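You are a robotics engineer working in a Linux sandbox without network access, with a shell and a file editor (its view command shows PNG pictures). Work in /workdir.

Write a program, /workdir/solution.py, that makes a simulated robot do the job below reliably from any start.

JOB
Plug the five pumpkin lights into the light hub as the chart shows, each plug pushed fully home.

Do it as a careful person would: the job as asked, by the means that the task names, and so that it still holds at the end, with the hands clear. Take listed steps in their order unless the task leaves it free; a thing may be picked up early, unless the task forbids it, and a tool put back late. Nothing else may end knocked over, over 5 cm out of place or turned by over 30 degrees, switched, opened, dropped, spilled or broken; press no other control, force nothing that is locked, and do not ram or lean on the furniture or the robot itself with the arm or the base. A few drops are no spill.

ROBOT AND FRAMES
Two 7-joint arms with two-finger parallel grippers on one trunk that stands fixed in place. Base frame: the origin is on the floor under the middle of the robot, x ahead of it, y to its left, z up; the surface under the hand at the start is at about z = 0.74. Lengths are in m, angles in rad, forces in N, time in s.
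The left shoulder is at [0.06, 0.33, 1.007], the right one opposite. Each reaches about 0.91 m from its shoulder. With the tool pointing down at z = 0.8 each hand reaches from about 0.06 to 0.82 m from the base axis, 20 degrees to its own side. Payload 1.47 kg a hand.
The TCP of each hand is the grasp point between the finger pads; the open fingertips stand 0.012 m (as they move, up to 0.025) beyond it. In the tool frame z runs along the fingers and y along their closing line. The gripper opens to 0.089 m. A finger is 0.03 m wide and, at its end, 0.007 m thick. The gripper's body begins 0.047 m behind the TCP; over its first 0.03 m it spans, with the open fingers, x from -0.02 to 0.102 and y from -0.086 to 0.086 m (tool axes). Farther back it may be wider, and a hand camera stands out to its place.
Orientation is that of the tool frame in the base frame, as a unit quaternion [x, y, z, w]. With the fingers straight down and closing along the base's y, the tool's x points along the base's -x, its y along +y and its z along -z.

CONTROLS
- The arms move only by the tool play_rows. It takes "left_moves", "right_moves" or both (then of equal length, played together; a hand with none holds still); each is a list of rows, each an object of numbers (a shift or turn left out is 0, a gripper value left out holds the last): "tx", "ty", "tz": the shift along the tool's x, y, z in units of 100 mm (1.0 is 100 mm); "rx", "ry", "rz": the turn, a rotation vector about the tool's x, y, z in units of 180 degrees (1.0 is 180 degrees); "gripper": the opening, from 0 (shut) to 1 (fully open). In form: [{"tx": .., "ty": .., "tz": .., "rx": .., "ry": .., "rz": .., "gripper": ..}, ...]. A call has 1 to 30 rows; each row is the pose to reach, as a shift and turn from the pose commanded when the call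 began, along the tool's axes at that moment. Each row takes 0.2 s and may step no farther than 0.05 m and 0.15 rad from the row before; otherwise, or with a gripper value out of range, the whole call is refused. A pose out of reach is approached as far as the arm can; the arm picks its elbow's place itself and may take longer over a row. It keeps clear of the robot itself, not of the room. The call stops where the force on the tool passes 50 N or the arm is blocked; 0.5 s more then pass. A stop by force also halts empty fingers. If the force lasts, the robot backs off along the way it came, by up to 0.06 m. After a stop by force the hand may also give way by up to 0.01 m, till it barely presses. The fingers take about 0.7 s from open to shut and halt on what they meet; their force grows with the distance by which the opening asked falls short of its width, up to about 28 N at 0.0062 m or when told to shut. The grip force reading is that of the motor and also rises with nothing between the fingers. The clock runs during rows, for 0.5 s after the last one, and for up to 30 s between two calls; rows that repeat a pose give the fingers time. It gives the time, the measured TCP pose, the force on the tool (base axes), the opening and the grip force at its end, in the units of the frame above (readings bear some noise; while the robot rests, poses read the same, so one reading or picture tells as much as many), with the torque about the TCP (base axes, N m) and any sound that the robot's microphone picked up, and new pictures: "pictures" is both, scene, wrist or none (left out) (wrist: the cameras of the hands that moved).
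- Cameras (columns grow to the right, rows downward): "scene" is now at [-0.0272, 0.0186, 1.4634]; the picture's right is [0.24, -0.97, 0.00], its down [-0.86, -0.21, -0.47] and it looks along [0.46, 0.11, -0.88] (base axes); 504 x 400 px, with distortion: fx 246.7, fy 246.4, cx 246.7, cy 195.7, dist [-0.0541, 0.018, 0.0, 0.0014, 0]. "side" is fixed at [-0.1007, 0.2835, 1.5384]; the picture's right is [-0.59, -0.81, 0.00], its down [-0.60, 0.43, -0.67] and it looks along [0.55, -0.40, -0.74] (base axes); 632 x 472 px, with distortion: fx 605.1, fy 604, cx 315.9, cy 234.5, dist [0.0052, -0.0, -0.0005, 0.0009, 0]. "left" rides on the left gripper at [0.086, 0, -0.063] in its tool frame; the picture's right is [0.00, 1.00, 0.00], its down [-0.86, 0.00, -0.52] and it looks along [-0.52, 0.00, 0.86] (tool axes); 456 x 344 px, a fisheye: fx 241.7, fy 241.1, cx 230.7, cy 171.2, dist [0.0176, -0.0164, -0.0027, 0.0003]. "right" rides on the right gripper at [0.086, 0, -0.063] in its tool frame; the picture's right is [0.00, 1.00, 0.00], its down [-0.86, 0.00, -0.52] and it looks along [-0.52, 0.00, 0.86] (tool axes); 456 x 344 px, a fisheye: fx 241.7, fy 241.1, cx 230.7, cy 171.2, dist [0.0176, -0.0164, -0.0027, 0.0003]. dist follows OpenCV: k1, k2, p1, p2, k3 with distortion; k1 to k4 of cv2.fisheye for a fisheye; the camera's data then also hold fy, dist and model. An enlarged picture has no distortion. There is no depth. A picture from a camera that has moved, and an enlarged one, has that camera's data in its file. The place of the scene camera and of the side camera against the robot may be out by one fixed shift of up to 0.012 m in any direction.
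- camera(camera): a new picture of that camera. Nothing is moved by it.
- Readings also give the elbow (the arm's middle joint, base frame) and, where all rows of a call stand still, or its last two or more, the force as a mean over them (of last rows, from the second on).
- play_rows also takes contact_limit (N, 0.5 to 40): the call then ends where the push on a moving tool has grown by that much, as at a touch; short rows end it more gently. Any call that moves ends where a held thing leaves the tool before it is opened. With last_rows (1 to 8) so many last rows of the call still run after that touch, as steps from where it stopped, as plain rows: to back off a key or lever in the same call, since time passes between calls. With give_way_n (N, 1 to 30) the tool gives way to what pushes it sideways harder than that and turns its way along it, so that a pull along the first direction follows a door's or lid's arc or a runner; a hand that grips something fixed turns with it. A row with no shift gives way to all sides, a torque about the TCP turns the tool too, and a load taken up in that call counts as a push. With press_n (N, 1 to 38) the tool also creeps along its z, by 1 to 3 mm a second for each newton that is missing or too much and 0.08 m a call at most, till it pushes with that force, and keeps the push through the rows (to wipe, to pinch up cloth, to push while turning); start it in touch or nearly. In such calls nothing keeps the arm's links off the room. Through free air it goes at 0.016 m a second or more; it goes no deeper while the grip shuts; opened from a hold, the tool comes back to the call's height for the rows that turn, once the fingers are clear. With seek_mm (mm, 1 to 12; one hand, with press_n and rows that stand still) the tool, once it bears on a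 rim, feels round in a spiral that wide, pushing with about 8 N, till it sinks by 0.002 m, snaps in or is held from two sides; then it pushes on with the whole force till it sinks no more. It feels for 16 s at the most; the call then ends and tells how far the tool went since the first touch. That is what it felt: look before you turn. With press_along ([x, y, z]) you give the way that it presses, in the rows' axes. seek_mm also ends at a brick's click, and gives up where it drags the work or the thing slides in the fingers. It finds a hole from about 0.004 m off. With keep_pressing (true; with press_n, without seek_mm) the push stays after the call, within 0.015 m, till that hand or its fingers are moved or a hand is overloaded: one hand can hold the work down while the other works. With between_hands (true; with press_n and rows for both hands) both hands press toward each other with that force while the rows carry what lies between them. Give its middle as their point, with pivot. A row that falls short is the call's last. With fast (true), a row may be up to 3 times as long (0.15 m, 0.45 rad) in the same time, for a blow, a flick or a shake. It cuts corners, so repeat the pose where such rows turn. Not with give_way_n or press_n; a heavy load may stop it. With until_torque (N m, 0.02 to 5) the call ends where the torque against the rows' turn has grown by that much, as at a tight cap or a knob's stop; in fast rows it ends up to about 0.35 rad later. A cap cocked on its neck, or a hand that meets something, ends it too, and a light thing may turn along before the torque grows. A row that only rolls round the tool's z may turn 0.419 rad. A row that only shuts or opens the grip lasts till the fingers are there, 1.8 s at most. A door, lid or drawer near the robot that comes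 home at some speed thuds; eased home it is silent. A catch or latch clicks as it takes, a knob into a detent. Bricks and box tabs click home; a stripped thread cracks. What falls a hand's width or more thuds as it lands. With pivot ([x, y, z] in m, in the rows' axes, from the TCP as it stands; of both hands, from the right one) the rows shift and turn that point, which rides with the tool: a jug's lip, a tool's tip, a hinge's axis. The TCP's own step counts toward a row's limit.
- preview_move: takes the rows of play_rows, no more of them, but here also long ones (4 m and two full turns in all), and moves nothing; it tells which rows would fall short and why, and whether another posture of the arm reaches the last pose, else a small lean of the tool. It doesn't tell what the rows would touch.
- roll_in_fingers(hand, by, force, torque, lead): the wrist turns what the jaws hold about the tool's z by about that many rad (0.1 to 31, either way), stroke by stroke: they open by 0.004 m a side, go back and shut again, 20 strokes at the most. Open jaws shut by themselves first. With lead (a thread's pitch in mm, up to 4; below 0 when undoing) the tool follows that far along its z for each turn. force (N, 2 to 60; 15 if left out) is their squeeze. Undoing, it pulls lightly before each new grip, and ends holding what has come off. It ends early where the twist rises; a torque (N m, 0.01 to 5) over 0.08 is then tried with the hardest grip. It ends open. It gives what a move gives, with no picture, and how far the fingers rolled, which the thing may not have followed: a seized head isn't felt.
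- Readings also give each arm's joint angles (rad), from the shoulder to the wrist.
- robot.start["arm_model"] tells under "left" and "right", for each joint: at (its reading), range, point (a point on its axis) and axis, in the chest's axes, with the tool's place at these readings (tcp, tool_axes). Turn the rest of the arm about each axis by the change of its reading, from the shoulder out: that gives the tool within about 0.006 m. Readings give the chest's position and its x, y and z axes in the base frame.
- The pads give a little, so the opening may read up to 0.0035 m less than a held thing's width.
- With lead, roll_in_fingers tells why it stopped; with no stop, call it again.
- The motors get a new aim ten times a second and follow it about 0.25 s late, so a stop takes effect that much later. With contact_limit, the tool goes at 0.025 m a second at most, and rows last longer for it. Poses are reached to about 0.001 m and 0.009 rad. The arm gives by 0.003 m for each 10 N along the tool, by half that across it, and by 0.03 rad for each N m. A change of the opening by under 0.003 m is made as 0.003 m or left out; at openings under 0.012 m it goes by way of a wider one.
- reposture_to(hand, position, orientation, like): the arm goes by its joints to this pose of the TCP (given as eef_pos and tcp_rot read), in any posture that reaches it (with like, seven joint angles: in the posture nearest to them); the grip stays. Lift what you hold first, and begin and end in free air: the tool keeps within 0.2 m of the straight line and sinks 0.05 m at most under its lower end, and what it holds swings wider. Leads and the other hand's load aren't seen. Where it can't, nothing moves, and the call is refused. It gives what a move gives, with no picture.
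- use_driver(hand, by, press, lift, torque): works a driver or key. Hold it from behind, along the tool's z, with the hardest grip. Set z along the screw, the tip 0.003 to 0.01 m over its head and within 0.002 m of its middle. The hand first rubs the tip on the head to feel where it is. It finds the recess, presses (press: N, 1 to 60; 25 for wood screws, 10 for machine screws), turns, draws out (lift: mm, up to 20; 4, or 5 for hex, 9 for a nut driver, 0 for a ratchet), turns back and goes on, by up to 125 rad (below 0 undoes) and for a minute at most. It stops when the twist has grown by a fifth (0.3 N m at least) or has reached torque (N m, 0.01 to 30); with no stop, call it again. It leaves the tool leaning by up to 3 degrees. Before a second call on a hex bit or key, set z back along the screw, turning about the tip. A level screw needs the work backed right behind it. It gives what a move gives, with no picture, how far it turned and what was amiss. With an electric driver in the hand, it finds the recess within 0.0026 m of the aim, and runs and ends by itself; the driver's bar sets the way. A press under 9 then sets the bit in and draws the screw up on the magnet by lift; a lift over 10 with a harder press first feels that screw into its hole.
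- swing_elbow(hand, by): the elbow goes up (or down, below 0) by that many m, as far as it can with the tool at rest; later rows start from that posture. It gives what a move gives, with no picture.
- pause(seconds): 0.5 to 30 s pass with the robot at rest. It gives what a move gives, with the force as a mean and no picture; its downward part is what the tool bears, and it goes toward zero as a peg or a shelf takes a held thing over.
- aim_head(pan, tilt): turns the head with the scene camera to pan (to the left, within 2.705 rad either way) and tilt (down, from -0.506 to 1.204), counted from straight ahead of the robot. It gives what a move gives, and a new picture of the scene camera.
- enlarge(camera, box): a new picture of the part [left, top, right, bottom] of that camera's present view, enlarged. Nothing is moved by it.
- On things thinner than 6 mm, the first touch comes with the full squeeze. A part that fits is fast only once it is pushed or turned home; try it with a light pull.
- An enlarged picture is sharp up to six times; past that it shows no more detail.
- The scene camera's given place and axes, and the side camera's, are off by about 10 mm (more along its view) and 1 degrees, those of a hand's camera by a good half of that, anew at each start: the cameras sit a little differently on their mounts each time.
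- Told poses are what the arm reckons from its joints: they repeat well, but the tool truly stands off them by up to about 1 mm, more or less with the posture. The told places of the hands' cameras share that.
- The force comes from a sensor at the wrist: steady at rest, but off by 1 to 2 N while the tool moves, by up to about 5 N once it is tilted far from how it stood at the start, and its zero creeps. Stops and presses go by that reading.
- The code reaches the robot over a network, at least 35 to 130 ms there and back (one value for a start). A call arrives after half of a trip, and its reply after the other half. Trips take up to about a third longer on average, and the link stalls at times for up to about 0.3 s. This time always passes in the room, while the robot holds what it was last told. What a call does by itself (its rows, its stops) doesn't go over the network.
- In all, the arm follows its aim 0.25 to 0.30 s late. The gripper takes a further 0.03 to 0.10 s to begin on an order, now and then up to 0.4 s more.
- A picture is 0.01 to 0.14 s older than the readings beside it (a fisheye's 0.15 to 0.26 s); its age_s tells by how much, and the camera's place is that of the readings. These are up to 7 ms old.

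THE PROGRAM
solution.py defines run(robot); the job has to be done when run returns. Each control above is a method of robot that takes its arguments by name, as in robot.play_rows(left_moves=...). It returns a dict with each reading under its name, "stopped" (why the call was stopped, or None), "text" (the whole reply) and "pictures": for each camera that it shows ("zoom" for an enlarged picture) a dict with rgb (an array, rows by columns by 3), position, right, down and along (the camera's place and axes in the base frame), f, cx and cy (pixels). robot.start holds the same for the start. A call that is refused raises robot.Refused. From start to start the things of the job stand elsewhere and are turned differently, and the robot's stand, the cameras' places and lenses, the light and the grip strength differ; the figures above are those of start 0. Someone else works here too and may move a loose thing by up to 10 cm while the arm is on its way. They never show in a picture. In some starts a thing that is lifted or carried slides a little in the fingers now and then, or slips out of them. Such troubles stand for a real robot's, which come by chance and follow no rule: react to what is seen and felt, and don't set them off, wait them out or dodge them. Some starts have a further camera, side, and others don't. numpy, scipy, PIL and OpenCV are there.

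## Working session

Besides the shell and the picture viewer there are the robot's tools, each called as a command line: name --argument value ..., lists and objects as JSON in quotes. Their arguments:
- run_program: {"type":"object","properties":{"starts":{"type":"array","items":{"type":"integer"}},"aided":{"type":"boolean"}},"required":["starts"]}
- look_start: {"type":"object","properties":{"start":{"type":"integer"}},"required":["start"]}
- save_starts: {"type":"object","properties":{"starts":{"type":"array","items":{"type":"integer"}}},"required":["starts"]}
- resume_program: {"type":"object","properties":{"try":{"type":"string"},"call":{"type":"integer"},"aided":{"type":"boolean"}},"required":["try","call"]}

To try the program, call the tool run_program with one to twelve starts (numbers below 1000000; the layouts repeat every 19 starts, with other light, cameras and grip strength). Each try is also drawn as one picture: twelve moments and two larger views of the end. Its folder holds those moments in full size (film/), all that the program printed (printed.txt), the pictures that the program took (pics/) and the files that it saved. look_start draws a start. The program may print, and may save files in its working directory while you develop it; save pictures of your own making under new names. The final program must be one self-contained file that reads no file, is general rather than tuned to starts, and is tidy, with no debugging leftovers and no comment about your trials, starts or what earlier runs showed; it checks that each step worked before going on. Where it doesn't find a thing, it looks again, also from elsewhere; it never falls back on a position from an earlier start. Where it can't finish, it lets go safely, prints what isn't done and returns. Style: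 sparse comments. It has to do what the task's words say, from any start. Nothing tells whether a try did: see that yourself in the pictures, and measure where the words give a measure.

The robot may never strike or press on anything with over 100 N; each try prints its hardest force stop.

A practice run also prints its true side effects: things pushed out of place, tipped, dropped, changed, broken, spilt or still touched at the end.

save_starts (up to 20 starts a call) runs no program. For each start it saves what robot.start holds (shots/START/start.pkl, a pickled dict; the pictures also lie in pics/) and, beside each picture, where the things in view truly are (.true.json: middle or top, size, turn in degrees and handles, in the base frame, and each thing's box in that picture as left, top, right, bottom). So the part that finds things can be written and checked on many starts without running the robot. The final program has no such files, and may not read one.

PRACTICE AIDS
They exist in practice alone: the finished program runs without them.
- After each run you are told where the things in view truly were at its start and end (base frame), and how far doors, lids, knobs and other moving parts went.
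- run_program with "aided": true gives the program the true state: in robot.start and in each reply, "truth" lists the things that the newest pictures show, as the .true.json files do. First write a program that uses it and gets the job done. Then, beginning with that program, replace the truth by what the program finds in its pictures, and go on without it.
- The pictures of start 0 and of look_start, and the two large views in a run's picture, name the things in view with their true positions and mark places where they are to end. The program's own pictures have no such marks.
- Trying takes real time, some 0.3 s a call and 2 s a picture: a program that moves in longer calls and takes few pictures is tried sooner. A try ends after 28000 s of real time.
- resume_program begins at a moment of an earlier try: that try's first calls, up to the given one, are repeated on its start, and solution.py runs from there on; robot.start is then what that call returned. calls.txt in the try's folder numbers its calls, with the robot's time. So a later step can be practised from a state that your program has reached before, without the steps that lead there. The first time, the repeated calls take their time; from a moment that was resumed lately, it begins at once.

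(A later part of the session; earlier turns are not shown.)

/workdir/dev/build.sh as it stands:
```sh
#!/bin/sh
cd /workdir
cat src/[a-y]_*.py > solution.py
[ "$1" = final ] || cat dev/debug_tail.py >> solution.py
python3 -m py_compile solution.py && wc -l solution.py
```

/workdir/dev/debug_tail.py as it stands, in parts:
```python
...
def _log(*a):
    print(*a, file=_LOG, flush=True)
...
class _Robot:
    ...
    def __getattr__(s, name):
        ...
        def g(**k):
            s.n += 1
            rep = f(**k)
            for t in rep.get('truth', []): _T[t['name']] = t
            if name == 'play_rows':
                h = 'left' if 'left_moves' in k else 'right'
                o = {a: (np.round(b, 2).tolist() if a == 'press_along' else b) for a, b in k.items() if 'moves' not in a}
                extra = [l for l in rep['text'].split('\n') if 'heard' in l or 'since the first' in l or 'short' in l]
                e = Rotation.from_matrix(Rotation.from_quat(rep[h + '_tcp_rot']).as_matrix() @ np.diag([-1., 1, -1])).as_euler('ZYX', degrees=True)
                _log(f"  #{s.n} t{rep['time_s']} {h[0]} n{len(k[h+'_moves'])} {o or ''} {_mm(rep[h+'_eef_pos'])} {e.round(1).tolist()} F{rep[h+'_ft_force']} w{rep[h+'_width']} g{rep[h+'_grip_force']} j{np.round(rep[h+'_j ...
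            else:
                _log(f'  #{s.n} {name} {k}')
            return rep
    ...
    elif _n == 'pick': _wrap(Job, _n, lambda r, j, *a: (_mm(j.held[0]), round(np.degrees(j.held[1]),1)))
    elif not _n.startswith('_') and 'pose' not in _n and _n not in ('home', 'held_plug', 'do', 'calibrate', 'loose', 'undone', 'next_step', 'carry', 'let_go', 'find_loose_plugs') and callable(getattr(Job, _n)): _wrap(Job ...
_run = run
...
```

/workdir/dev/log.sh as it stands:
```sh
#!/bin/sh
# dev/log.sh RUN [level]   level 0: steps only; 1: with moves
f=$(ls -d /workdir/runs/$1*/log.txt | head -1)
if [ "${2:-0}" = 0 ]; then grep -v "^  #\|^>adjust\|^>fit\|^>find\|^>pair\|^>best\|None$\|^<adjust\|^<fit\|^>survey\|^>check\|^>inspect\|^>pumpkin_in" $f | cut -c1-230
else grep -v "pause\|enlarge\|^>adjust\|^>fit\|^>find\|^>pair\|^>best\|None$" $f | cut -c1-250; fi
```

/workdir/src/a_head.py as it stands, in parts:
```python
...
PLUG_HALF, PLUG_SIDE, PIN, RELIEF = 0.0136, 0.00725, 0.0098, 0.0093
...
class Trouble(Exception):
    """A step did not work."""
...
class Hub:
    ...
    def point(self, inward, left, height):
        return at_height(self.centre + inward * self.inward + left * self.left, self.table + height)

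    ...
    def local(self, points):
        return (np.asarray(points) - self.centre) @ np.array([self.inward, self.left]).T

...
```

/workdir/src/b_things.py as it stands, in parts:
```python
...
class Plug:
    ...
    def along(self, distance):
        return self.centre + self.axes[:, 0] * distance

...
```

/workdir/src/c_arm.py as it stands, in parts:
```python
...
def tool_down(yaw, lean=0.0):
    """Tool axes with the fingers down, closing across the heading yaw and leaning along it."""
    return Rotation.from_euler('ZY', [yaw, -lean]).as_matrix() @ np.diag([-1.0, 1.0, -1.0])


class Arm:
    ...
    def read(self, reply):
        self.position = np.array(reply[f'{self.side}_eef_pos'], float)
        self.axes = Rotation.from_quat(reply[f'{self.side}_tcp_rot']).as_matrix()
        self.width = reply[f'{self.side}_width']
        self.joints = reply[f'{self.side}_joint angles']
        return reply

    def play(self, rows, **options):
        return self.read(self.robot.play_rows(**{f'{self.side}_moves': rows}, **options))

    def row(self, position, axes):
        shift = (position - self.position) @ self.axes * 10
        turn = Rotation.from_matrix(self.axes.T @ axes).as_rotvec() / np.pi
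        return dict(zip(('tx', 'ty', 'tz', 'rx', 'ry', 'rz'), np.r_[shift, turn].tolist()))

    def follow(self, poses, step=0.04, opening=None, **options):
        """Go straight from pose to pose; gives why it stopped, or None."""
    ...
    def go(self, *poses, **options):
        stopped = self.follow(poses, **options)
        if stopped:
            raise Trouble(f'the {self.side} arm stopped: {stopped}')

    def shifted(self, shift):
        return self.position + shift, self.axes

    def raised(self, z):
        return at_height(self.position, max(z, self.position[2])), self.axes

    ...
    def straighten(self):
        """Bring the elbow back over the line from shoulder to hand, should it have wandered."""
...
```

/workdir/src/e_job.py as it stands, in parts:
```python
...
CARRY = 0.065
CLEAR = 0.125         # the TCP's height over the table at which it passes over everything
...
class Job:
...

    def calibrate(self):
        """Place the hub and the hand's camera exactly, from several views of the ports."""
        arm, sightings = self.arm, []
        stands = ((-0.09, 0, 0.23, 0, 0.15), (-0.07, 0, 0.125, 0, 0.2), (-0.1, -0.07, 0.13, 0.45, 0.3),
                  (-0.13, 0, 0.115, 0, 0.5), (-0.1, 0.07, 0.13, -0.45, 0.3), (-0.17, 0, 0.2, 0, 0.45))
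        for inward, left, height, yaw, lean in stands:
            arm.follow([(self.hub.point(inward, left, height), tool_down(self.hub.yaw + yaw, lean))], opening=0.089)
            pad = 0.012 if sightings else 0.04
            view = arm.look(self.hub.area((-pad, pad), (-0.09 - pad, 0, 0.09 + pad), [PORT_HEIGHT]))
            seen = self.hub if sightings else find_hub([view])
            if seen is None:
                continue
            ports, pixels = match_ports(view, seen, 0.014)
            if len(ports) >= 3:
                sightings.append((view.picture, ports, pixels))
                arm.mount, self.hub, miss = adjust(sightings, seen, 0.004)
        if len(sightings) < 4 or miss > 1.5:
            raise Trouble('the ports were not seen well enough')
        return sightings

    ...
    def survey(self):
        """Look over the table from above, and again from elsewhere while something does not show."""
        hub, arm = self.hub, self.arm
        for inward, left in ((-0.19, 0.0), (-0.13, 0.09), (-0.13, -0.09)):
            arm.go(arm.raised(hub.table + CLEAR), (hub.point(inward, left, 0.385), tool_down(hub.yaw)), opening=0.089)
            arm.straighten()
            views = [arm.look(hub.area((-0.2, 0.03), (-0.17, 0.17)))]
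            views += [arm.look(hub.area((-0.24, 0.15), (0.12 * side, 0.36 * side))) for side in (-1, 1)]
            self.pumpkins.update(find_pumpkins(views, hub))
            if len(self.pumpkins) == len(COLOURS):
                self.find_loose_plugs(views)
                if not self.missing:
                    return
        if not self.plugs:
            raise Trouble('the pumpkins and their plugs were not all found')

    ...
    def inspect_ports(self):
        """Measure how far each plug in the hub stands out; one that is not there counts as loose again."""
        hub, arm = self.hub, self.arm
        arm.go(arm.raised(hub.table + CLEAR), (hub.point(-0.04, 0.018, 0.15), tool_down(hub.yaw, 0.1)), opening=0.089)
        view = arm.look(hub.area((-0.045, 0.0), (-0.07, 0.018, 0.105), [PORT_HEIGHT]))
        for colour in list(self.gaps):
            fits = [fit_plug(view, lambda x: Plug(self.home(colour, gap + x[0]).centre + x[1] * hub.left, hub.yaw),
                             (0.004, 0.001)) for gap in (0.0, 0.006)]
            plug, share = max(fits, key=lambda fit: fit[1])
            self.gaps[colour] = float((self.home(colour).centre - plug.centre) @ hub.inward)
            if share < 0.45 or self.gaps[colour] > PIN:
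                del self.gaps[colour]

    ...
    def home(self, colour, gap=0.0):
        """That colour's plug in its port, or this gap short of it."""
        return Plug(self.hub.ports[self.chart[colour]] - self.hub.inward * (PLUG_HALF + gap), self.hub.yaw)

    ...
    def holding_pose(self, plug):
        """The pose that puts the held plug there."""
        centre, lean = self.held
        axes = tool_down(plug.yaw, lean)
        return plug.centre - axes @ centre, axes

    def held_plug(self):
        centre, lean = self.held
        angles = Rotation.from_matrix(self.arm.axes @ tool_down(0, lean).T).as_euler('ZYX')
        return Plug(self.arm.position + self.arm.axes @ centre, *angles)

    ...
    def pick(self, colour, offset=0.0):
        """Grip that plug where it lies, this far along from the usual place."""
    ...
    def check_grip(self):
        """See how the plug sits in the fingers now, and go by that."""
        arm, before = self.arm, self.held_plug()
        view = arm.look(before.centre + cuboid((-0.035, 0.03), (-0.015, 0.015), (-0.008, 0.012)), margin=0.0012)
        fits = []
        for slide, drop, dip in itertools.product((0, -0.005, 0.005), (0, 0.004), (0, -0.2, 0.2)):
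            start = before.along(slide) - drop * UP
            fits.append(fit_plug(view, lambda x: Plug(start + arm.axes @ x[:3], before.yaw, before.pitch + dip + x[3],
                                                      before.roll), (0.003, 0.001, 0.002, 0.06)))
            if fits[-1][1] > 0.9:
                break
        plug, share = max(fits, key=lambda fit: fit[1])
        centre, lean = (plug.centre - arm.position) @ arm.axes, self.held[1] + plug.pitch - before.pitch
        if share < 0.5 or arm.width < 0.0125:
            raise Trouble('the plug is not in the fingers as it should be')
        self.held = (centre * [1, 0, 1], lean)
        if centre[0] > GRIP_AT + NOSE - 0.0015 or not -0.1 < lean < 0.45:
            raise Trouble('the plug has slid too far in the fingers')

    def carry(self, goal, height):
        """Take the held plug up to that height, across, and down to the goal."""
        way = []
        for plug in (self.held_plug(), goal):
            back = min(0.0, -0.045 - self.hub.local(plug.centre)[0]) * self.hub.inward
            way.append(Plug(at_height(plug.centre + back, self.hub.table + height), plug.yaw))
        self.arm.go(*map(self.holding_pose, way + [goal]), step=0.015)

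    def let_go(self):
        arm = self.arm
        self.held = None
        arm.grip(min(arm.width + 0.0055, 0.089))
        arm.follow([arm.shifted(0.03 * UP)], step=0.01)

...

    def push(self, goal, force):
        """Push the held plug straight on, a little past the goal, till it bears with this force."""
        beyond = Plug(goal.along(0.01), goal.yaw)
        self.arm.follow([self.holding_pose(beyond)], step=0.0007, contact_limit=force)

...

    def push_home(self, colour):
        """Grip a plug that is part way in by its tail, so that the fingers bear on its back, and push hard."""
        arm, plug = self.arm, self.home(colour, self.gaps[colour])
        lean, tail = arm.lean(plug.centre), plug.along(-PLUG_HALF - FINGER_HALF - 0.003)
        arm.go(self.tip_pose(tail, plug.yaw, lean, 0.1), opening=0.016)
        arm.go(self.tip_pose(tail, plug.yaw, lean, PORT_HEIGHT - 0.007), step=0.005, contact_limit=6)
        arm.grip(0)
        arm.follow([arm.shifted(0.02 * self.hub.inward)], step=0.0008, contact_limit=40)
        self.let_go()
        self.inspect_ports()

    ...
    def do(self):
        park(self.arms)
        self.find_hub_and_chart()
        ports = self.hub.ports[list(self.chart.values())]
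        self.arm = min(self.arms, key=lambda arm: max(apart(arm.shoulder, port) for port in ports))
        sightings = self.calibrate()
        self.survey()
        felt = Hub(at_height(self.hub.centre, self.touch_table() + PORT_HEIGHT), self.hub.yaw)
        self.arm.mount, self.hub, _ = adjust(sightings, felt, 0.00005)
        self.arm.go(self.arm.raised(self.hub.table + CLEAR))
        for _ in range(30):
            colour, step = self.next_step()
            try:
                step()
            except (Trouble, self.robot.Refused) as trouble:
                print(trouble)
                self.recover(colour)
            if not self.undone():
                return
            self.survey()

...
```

```bash
cd /workdir; dev/log.sh 011_start5 1 | head -70
```

```text
  #1 t2.8 l n11  [300.0, 520.0, 1079.3] [0.0, 0.0, 0.0] F[0.2, -0.1, 0.1] w0.0888 g0.1 j[0.9, -1.2, -0.7, -2.9] 
  #2 t6.1 r n13  [299.6, -520.0, 1079.7] [-0.1, -0.2, 0.1] F[-0.3, 0.5, 0.1] w0.0888 g0.0 j[0.9, -1.2, -0.7, -2.9] 
  #3 aim_head {'pan': 0.0, 'tilt': 0.92}
  #7 t11.6 r n16  [545.7, -27.5, 968.7] [0.2, -8.1, -0.1] F[-0.2, -0.2, 0.3] w0.0888 g0.0 j[2.8, -0.5, -2.0, -2.2] 
<adjust 0.0s n[6] [-0.0, -0.2, 0.3] [0.01, 0.01, 0.0] hub [616.4, -23.5, 778.1] -0.19 miss 0.01
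  #10 t14.3 r n4  [546.9, -23.3, 864.6] [-0.1, -11.5, 0.0] F[-0.2, -0.1, -0.1] w0.0888 g0.0 j[2.9, -0.6, -2.1, -2.0] 
<adjust 0.0s n[6, 6] [-0.1, -1.5, -1.0] [0.09, 0.2, -0.13] hub [614.1, -22.6, 778.1] -0.01 miss 0.06
  #13 t17.2 r n5  [513.7, -92.6, 869.9] [26.0, -17.4, -0.1] F[0.2, 0.1, 0.1] w0.0888 g0.0 j[2.3, -0.5, -1.8, -2.5] 
<adjust 0.0s n[6, 6, 6] [1.6, -1.6, -0.6] [0.06, 0.18, -0.1] hub [614.4, -21.0, 777.9] -0.04 miss 0.06
  #16 t20.4 r n6  [484.7, -21.3, 855.1] [-0.2, -28.6, 0.4] F[0.4, 0.0, -0.1] w0.0888 g0.1 j[2.8, -0.4, -2.1, -1.5] 
<adjust 0.0s n[6, 6, 6, 6] [2.7, -1.3, -0.4] [0.06, -0.0, 0.06] hub [614.8, -20.6, 777.9] -0.28 miss 0.13
  #19 t23.5 r n6  [514.9, 49.9, 869.3] [-26.2, -17.5, -0.1] F[0.5, 0.3, -0.1] w0.0888 g0.1 j[3.1, -0.8, -2.0, -1.3] 
<adjust 0.0s n[6, 6, 6, 6, 6] [2.2, -1.6, -0.4] [0.04, 0.07, -0.02] hub [614.6, -20.9, 777.7] -0.16 miss 0.14
  #22 t26.4 r n5  [444.9, -20.5, 940.3] [-0.0, -25.5, -0.3] F[0.2, 0.2, 0.0] w0.0888 g0.0 j[2.3, -0.6, -1.4, -1.6] 
<adjust 0.0s n[6, 6, 6, 6, 6, 6] [2.4, -1.7, -0.4] [0.03, 0.04, -0.01] hub [614.6, -20.8, 777.7] -0.18 miss 0.14
>survey
  #25 t29.8 r n7  [424.8, -20.3, 1124.5] [-0.0, -0.1, 0.5] F[-0.2, -0.1, 0.3] w0.0888 g0.1 j[2.6, -0.6, -1.4, -2.0] 
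  #26 reposture_to {'hand': 'right', 'position': [0.4248, -0.0203, 1.1245], 'orientation': [0.0, 0.9999915001083735, 0.003999966000433493, 0.0009999915001083733], 'like': [0.7038890121303009, -0.597, 0.0, 1.534, 0.0, 1.716, -2.437703641459492]}
<find_plugs 0.5s [0.88, 0.87, 0.86, 0.86, 0.85]
<pairings 0.0s [106, 215, 215]
<survey 1.2s 
    orange [569.6, -18.8, 746.9] [4.0, 0.0, 0.0] true [0.57, -0.018, 0.747] -88.0
    white [552.6, 31.2, 746.9] [-8.0, 0.0, 0.0] true [0.553, 0.033, 0.747] -97.0
    green [564.6, 67.2, 746.9] [0.0, 0.0, 0.0] true [0.565, 0.069, 0.747] -92.0
    blue [553.6, -123.8, 746.9] [0.0, 0.0, 0.0] true [0.554, -0.123, 0.747] -89.0
    yellow [572.6, -67.8, 746.9] [0.0, 0.0, 0.0] true [0.573, -0.067, 0.747] -93.0
    o[634.6, 361.2][0.6, -1.8] w[657.9, 267.8][3.9, 1.8] g[643.9, 173.8][1.9, -0.2] b[634.0, -230.3][4.0, -4.3] y[633.6, -316.8][-1.4, -1.8]
>touch_table
  #33 t40.7 r n12  [505.3, 99.6, 776.9] [-0.5, -0.1, 0.0] F[0.0, -0.1, -0.3] w0.0144 g0.0 j[0.8, 0.7, -0.0, -2.4] 
  #34 t44.1 r n22 {'contact_limit': 3} [505.0, 99.5, 765.4] [-0.5, -0.1, 0.0] F[-0.4, 0.3, 0.2] w0.0144 g0.1 j[0.8, 0.7, -0.0, -2.4] row 14 (right hand): TOUCH
<touch_table 0.0s 0.7403740504411425
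<adjust 0.0s n[6, 6, 6, 6, 6, 6] [2.3, -1.3, -0.9] [0.01, 0.04, -0.02] hub [614.6, -20.8, 778.4] -0.18 miss 0.15
  #35 t45.6 r n4  [504.9, 99.2, 865.5] [-0.5, -0.1, 0.0] F[0.1, 0.2, -0.1] w0.0144 g0.0 j[0.8, 0.6, -0.0, -2.4] 
>pumpkin_in_the_way
>plug_in white
>pick white
  #36 t47.5 r n6  [548.9, 32.2, 845.2] [-7.5, 0.1, -0.1] F[-0.1, 0.0, 0.2] w0.0216 g0.0 j[0.7, 0.6, -0.1, -2.4] 
<fit_plug 0.0s [553.7, 32.1, 747.2] [-6.7, -0.0, 0.0] from [552.6, 31.2, 746.9] [-8.0, 0.0, 0.0] share 1.00
  #39 t52.8 r n17 {'contact_limit': 5} [549.3, 33.0, 769.6] [-7.0, 0.2, -0.2] F[-0.4, 0.1, 0.4] w0.0216 g0.1 j[0.7, 0.7, -0.0, -2.4] 
  #40 t54.1 r n2  [549.4, 32.9, 769.7] [-7.0, 0.2, -0.0] F[0.3, -0.2, 0.4] w0.0152 g28.1 j[0.7, 0.7, -0.0, -2.4] 
<pick 0.0s ([-4.4, -0.0, 22.5], np.float64(-0.2))
  #41 t56.8 r n10  [578.6, 33.5, 801.2] [-0.1, 0.1, -0.0] F[-0.3, -0.4, -0.1] w0.0152 g28.4 j[0.6, 0.7, -0.0, -2.6] 
>check_grip
<fit_plug 0.0s [582.9, 32.8, 778.9] [-0.1, -0.7, -0.0] from [583.0, 33.5, 778.7] [-0.1, -0.1, -0.0] share 1.00
<check_grip 0.0s ([-4.2, -0.0, 22.3], np.float64(-0.9))
  #44 t59.1 r n2  [583.4, 33.4, 800.5] [-0.1, 0.6, -0.0] F[-0.3, -0.1, 0.4] w0.0152 g27.7 j[0.6, 0.8, -0.0, -2.6] 
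  #45 t61.0 r n10 {'contact_limit': 3} [588.2, 33.6, 800.5] [-0.1, 1.0, -0.0] F[0.6, 1.5, -0.4] w0.0147 g28.1 j[0.6, 0.8, -0.0, -2.6] row 7 (right hand): TOUCH
  #46 t64.8 r n15 {'press_n': 10, 'press_along': [-1.0, -0.0, -0.02], 'seek_mm': 4} [597.4, 34.4, 800.9] [-0.2, 2.5, -0.7] F[-0.3, 0.8, -0.3] w0.0147 g27.6 j[0.6, 0.8, -0.0, -2.6] row 15 (right hand): it sank and bears again, or is held from two side
>push 30
  #47 t68.7 r n16 {'contact_limit': 30} [597.8, 34.4, 800.5] [-0.4, 1.6, -0.5] F[-19.8, -6.9, 8.0] w0.0147 g28.0 j[0.6, 0.8, -0.0, -2.6] 
  #48 t71.0 r n2  [597.8, 34.3, 800.5] [-0.2, 1.6, -0.6] F[0.1, 0.0, 0.2] w0.02 g0.1 j[0.6, 0.8, -0.0, -2.6] 
  #49 t72.6 r n5  [600.8, 34.8, 822.7] [-0.0, 1.9, -0.2] F[-7.0, 0.0, -6.9] w0.02 g0.1 j[0.6, 0.8, -0.0, -2.6] 
>inspect_ports
  #50 t74.5 r n5  [578.8, -4.1, 897.5] [-0.6, -6.9, 0.1] F[0.1, 0.1, 0.1] w0.0888 g0.1 j[0.6, 0.5, -0.0, -2.5] 
!inspect_ports Trouble('the right arm stopped: the pose is out of reach')
!plug_in Trouble('the right arm stopped: the pose is out of reach')
>recover white
  #51 t75.5 r n2  [578.9, -3.8, 897.4] [-0.6, -6.9, 0.1] F[0.1, 0.1, 0.0] w0.0888 g0.0 j[0.6, 0.5, -0.0, -2.5] 
  #52 t77.2 r n5  [579.0, -3.4, 927.7] [-0.6, -6.9, 0.1] F[0.2, -0.4, 0.2] w0.0888 g0.0 j[0.6, 0.4, -0.0, -2.5] 
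>survey
  #53 t79.8 r n9  [424.8, -21.3, 1124.9] [-0.2, -0.0, -0.1] F[-0.5, 0.0, -0.3] w0.0888 g0.1 j[0.7, 0.0, 0.0, -2.4] 
<find_plugs 0.4s [0.87, 0.86, 0.85, 0.84]
<survey 0.8s 
    orange [570.6, -18.8, 747.6] [4.0, 0.0, 0.0] true [0.57, -0.018, 0.747] -88.0
    green [564.6, 67.2, 747.6] [0.0, 0.0, 0.0] true [0.565, 0.069, 0.747] -92.0
    blue [553.6, -123.8, 747.6] [0.0, 0.0, 0.0] true [0.554, -0.123, 0.747] -89.0
    yellow [572.6, -67.8, 747.6] [-4.0, 0.0, 0.0] true [0.573, -0.067, 0.747] -93.0
    o[634.6, 362.2][0.6, -0.8] w[658.0, 267.8][4.0, 1.8] g[644.6, 174.2][2.6, 0.2] b[634.6, -230.3][4.6, -4.3] y[634.6, -316.8][-0.4, -1.8]
>push_home white
  #60 t87.1 r n24  [35.7, 4.1, 1006.6] [0.0, 0.0, -0.1] F[0.0, 0.0, 0.4] w0.0157 g0.0 j[1.1, -0.6, 0.5, -1.7]  right hand out of reach, approached as far as the arm can: row 11 (row 11: the arm would meet the robot's body; short by 0.021 m and 0.0 ra
```

```bash
cd /workdir; python3 - <<'E'
p='src/c_arm.py'; s=open(p).read()
s=s.replace('''    def shifted(self, shift):''','''    def press(self, shift, force):
        """Push straight on, by the shift at most, till the tool bears with this force; then ease off."""
        start = self.position
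        rows = [self.row(start + share * shift, self.axes) for share in np.linspace(0, 1, int(np.linalg.norm(shift) / 0.001) + 1)[1:]]
        if not self.play(rows, contact_limit=force)['stopped']:
            left = max((start + shift - self.position) @ shift / (shift @ shift), 0)
            self.play([self.row(self.position - left * shift, self.axes)] * 2)

    def shifted(self, shift):''')
open(p,'w').write(s)
p='src/e_job.py'; s=open(p).read()
a=s.index('    def push(self'); b=s.index('    def push_home')
s=s[:a]+'''    def held_gap(self):
        return -self.hub.local(self.held_plug().along(PLUG_HALF))[0]

    def plug_in(self, colour):
        arm, inward = self.arm, self.hub.inward
        self.pick(colour)
        self.carry(self.home(colour, PIN + 0.008), CARRY)
        self.check_grip()
        arm.go(self.holding_pose(self.home(colour, PIN + 0.003)), step=0.003)
        arm.press(0.018 * inward, 9)
        if self.held_gap() > PIN - 0.003:
            arm.play([{}] * 15, press_n=9, press_along=(inward @ arm.axes).tolist(), seek_mm=4)
            if self.held_gap() > PIN - 0.003:
                raise Trouble(f'the {colour} plug did not find its port')
        arm.press(0.026 * inward, 28)
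        self.gaps[colour] = PIN / 2
        self.let_go()
        self.inspect_ports()

'''+s[b:]
s=s.replace("        arm.follow([arm.shifted(0.02 * self.hub.inward)], step=0.0008, contact_limit=40)\n","        arm.press(0.029 * self.hub.inward, 40)\n")
s=s.replace('''        self.held = (centre * [1, 0, 1], lean)
''','''        self.held = (centre, lean)
''')
s=s.replace('''        arm, sightings = self.arm, []
''','''        arm, sightings = self.arm, []
        self.rise()
''')
s=s.replace('''            arm.go(arm.raised(hub.table + CLEAR), (hub.point(inward, left, 0.385), tool_down(hub.yaw)), opening=0.089)
            arm.straighten()
''','''            self.rise(inward, left)
''')
s=s.replace('''    def calibrate(self):''','''    def rise(self, inward=-0.19, left=0.0):
        hub, arm = self.hub, self.arm
        arm.go(arm.raised(hub.table + CLEAR))
        arm.go((hub.point(inward, left, 0.385), tool_down(hub.yaw)), opening=0.089)
        arm.straighten()

    def calibrate(self):''')
s=s.replace('''        arm.go(arm.raised(hub.table + CLEAR), (hub.point(-0.04, 0.018, 0.15), tool_down(hub.yaw, 0.1)), opening=0.089)
''','''        arm.go(arm.raised(hub.table + CLEAR))
        arm.go((hub.point(-0.05, 0.018, 0.16), tool_down(hub.yaw, 0.12)), opening=0.089)
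''')
s=s.replace("for _ in range(30):","for _ in range(14):")
open(p,'w').write(s)
p='/workdir/dev/debug_tail.py'; s=open(p).read()
s=s.replace("'carry', 'let_go',","'carry', 'let_go', 'rise', 'held_gap',")
s=s.replace("np.round(rep[h+'_joint angles'],1)[[0,1,2,6]].tolist()}\", (rep","np.round(rep[h+'_joint angles'],1)[[0,1,2,6]].tolist()}\", *[x for x in extra if 'heard' in x], (rep").replace("*[x[:150] for x in extra]","*[x[:150] for x in extra if 'heard' not in x]")
s=s.replace("_log(f'  #{s.n} {name} {k}')","_log(f'  #{s.n} {name} {str(k)[:60]}')")
open(p,'w').write(s)
E
dev/build.sh
```

```text
1196 solution.py
```

run_program --starts '[5]' --aided true

```text
start 5: the program ran to its end; ended at 275 s after 173 calls; force stops 0; side effects: none; picture: runs/012_start5/film.png
truly, at the start (base frame, m): orange pumpkin lead middle [0.449, 0.185, 0.742]; orange pumpkin plug middle [0.57, -0.018, 0.747], turned -88.0 degrees; white pumpkin lead middle [0.479, 0.178, 0.742]; white pumpkin plug middle [0.553, 0.033, 0.747], turned -97.0 degrees; green pumpkin lead middle [0.507, 0.134, 0.743]; green pumpkin plug middle [0.565, 0.069, 0.747], turned -92.0 degrees; blue pumpkin lead middle [0.49, -0.186, 0.743]; blue pumpkin plug middle [0.554, -0.123, 0.747], turned -89.0 degrees; yellow pumpkin lead middle [0.467, -0.199, 0.742]; yellow pumpkin plug middle [0.573, -0.067, 0.747], turned -93.0 degrees; blue pumpkin light middle [0.63, -0.226, 0.776], turned -89.0 degrees; green pumpkin light middle [0.642, 0.174, 0.776], turned -92.0 degrees; white pumpkin light middle [0.654, 0.266, 0.776], turned -97.0 degrees; yellow pumpkin light middle [0.635, -0.315, 0.776], turned -93.0 degrees; orange pumpkin light middle [0.634, 0.363, 0.776], turned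 -88.0 degrees
truly, at the end (base frame, m): orange pumpkin lead middle [0.472, 0.166, 0.746]; orange pumpkin plug middle [0.601, -0.074, 0.778], turned -90.0 degrees; white pumpkin lead middle [0.5, 0.17, 0.747]; white pumpkin plug middle [0.601, 0.034, 0.778], turned -90.0 degrees; green pumpkin lead middle [0.537, 0.069, 0.757]; green pumpkin plug middle [0.601, -0.038, 0.778], turned -90.0 degrees; blue pumpkin lead middle [0.527, -0.111, 0.753]; blue pumpkin plug middle [0.601, -0.002, 0.778], turned -90.0 degrees; yellow pumpkin lead middle [0.503, -0.117, 0.748]; yellow pumpkin plug middle [0.601, 0.07, 0.778], turned -90.0 degrees
All five plugs are home.
```

```bash
cd /workdir; ls; ls runs; cat dev/build.sh dev/log.sh; wc -l src/*.py
```

```text
__pycache__
data
dev
pics
runs
shots
solution.py
src
start0
002_start0
003_start0
004_start0
005_start9
006_start0
006_start1
006_start2
006_start3
006_start4
006_start5
006_start6
006_start7
006_start8
007_start10
007_start11
007_start12
007_start13
007_start14
007_start15
007_start16
007_start17
007_start18
008_start10
008_start15
009_start5
010_start5
011_start5
012_start5
#!/bin/sh
cd /workdir
cat src/[a-y]_*.py > solution.py
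[ "$1" = final ] || cat dev/debug_tail.py >> solution.py
python3 -m py_compile solution.py && wc -l solution.py
#!/bin/sh
# dev/log.sh RUN [level]   level 0: steps only; 1: with moves
f=$(ls -d /workdir/runs/$1*/log.txt | head -1)
if [ "${2:-0}" = 0 ]; then grep -v "^  #\|^>adjust\|^>fit\|^>find\|^>pair\|^>best\|None$\|^<adjust\|^<fit\|^>survey\|^>check\|^>inspect\|^>pumpkin_in" $f | cut -c1-230
else grep -v "pause\|enlarge\|^>adjust\|^>fit\|^>find\|^>pair\|^>best\|None$" $f | cut -c1-250; fi
  318 src/a_head.py
  230 src/b_things.py
  117 src/c_arm.py
   67 src/d_plan.py
  398 src/e_job.py
 1130 total
```

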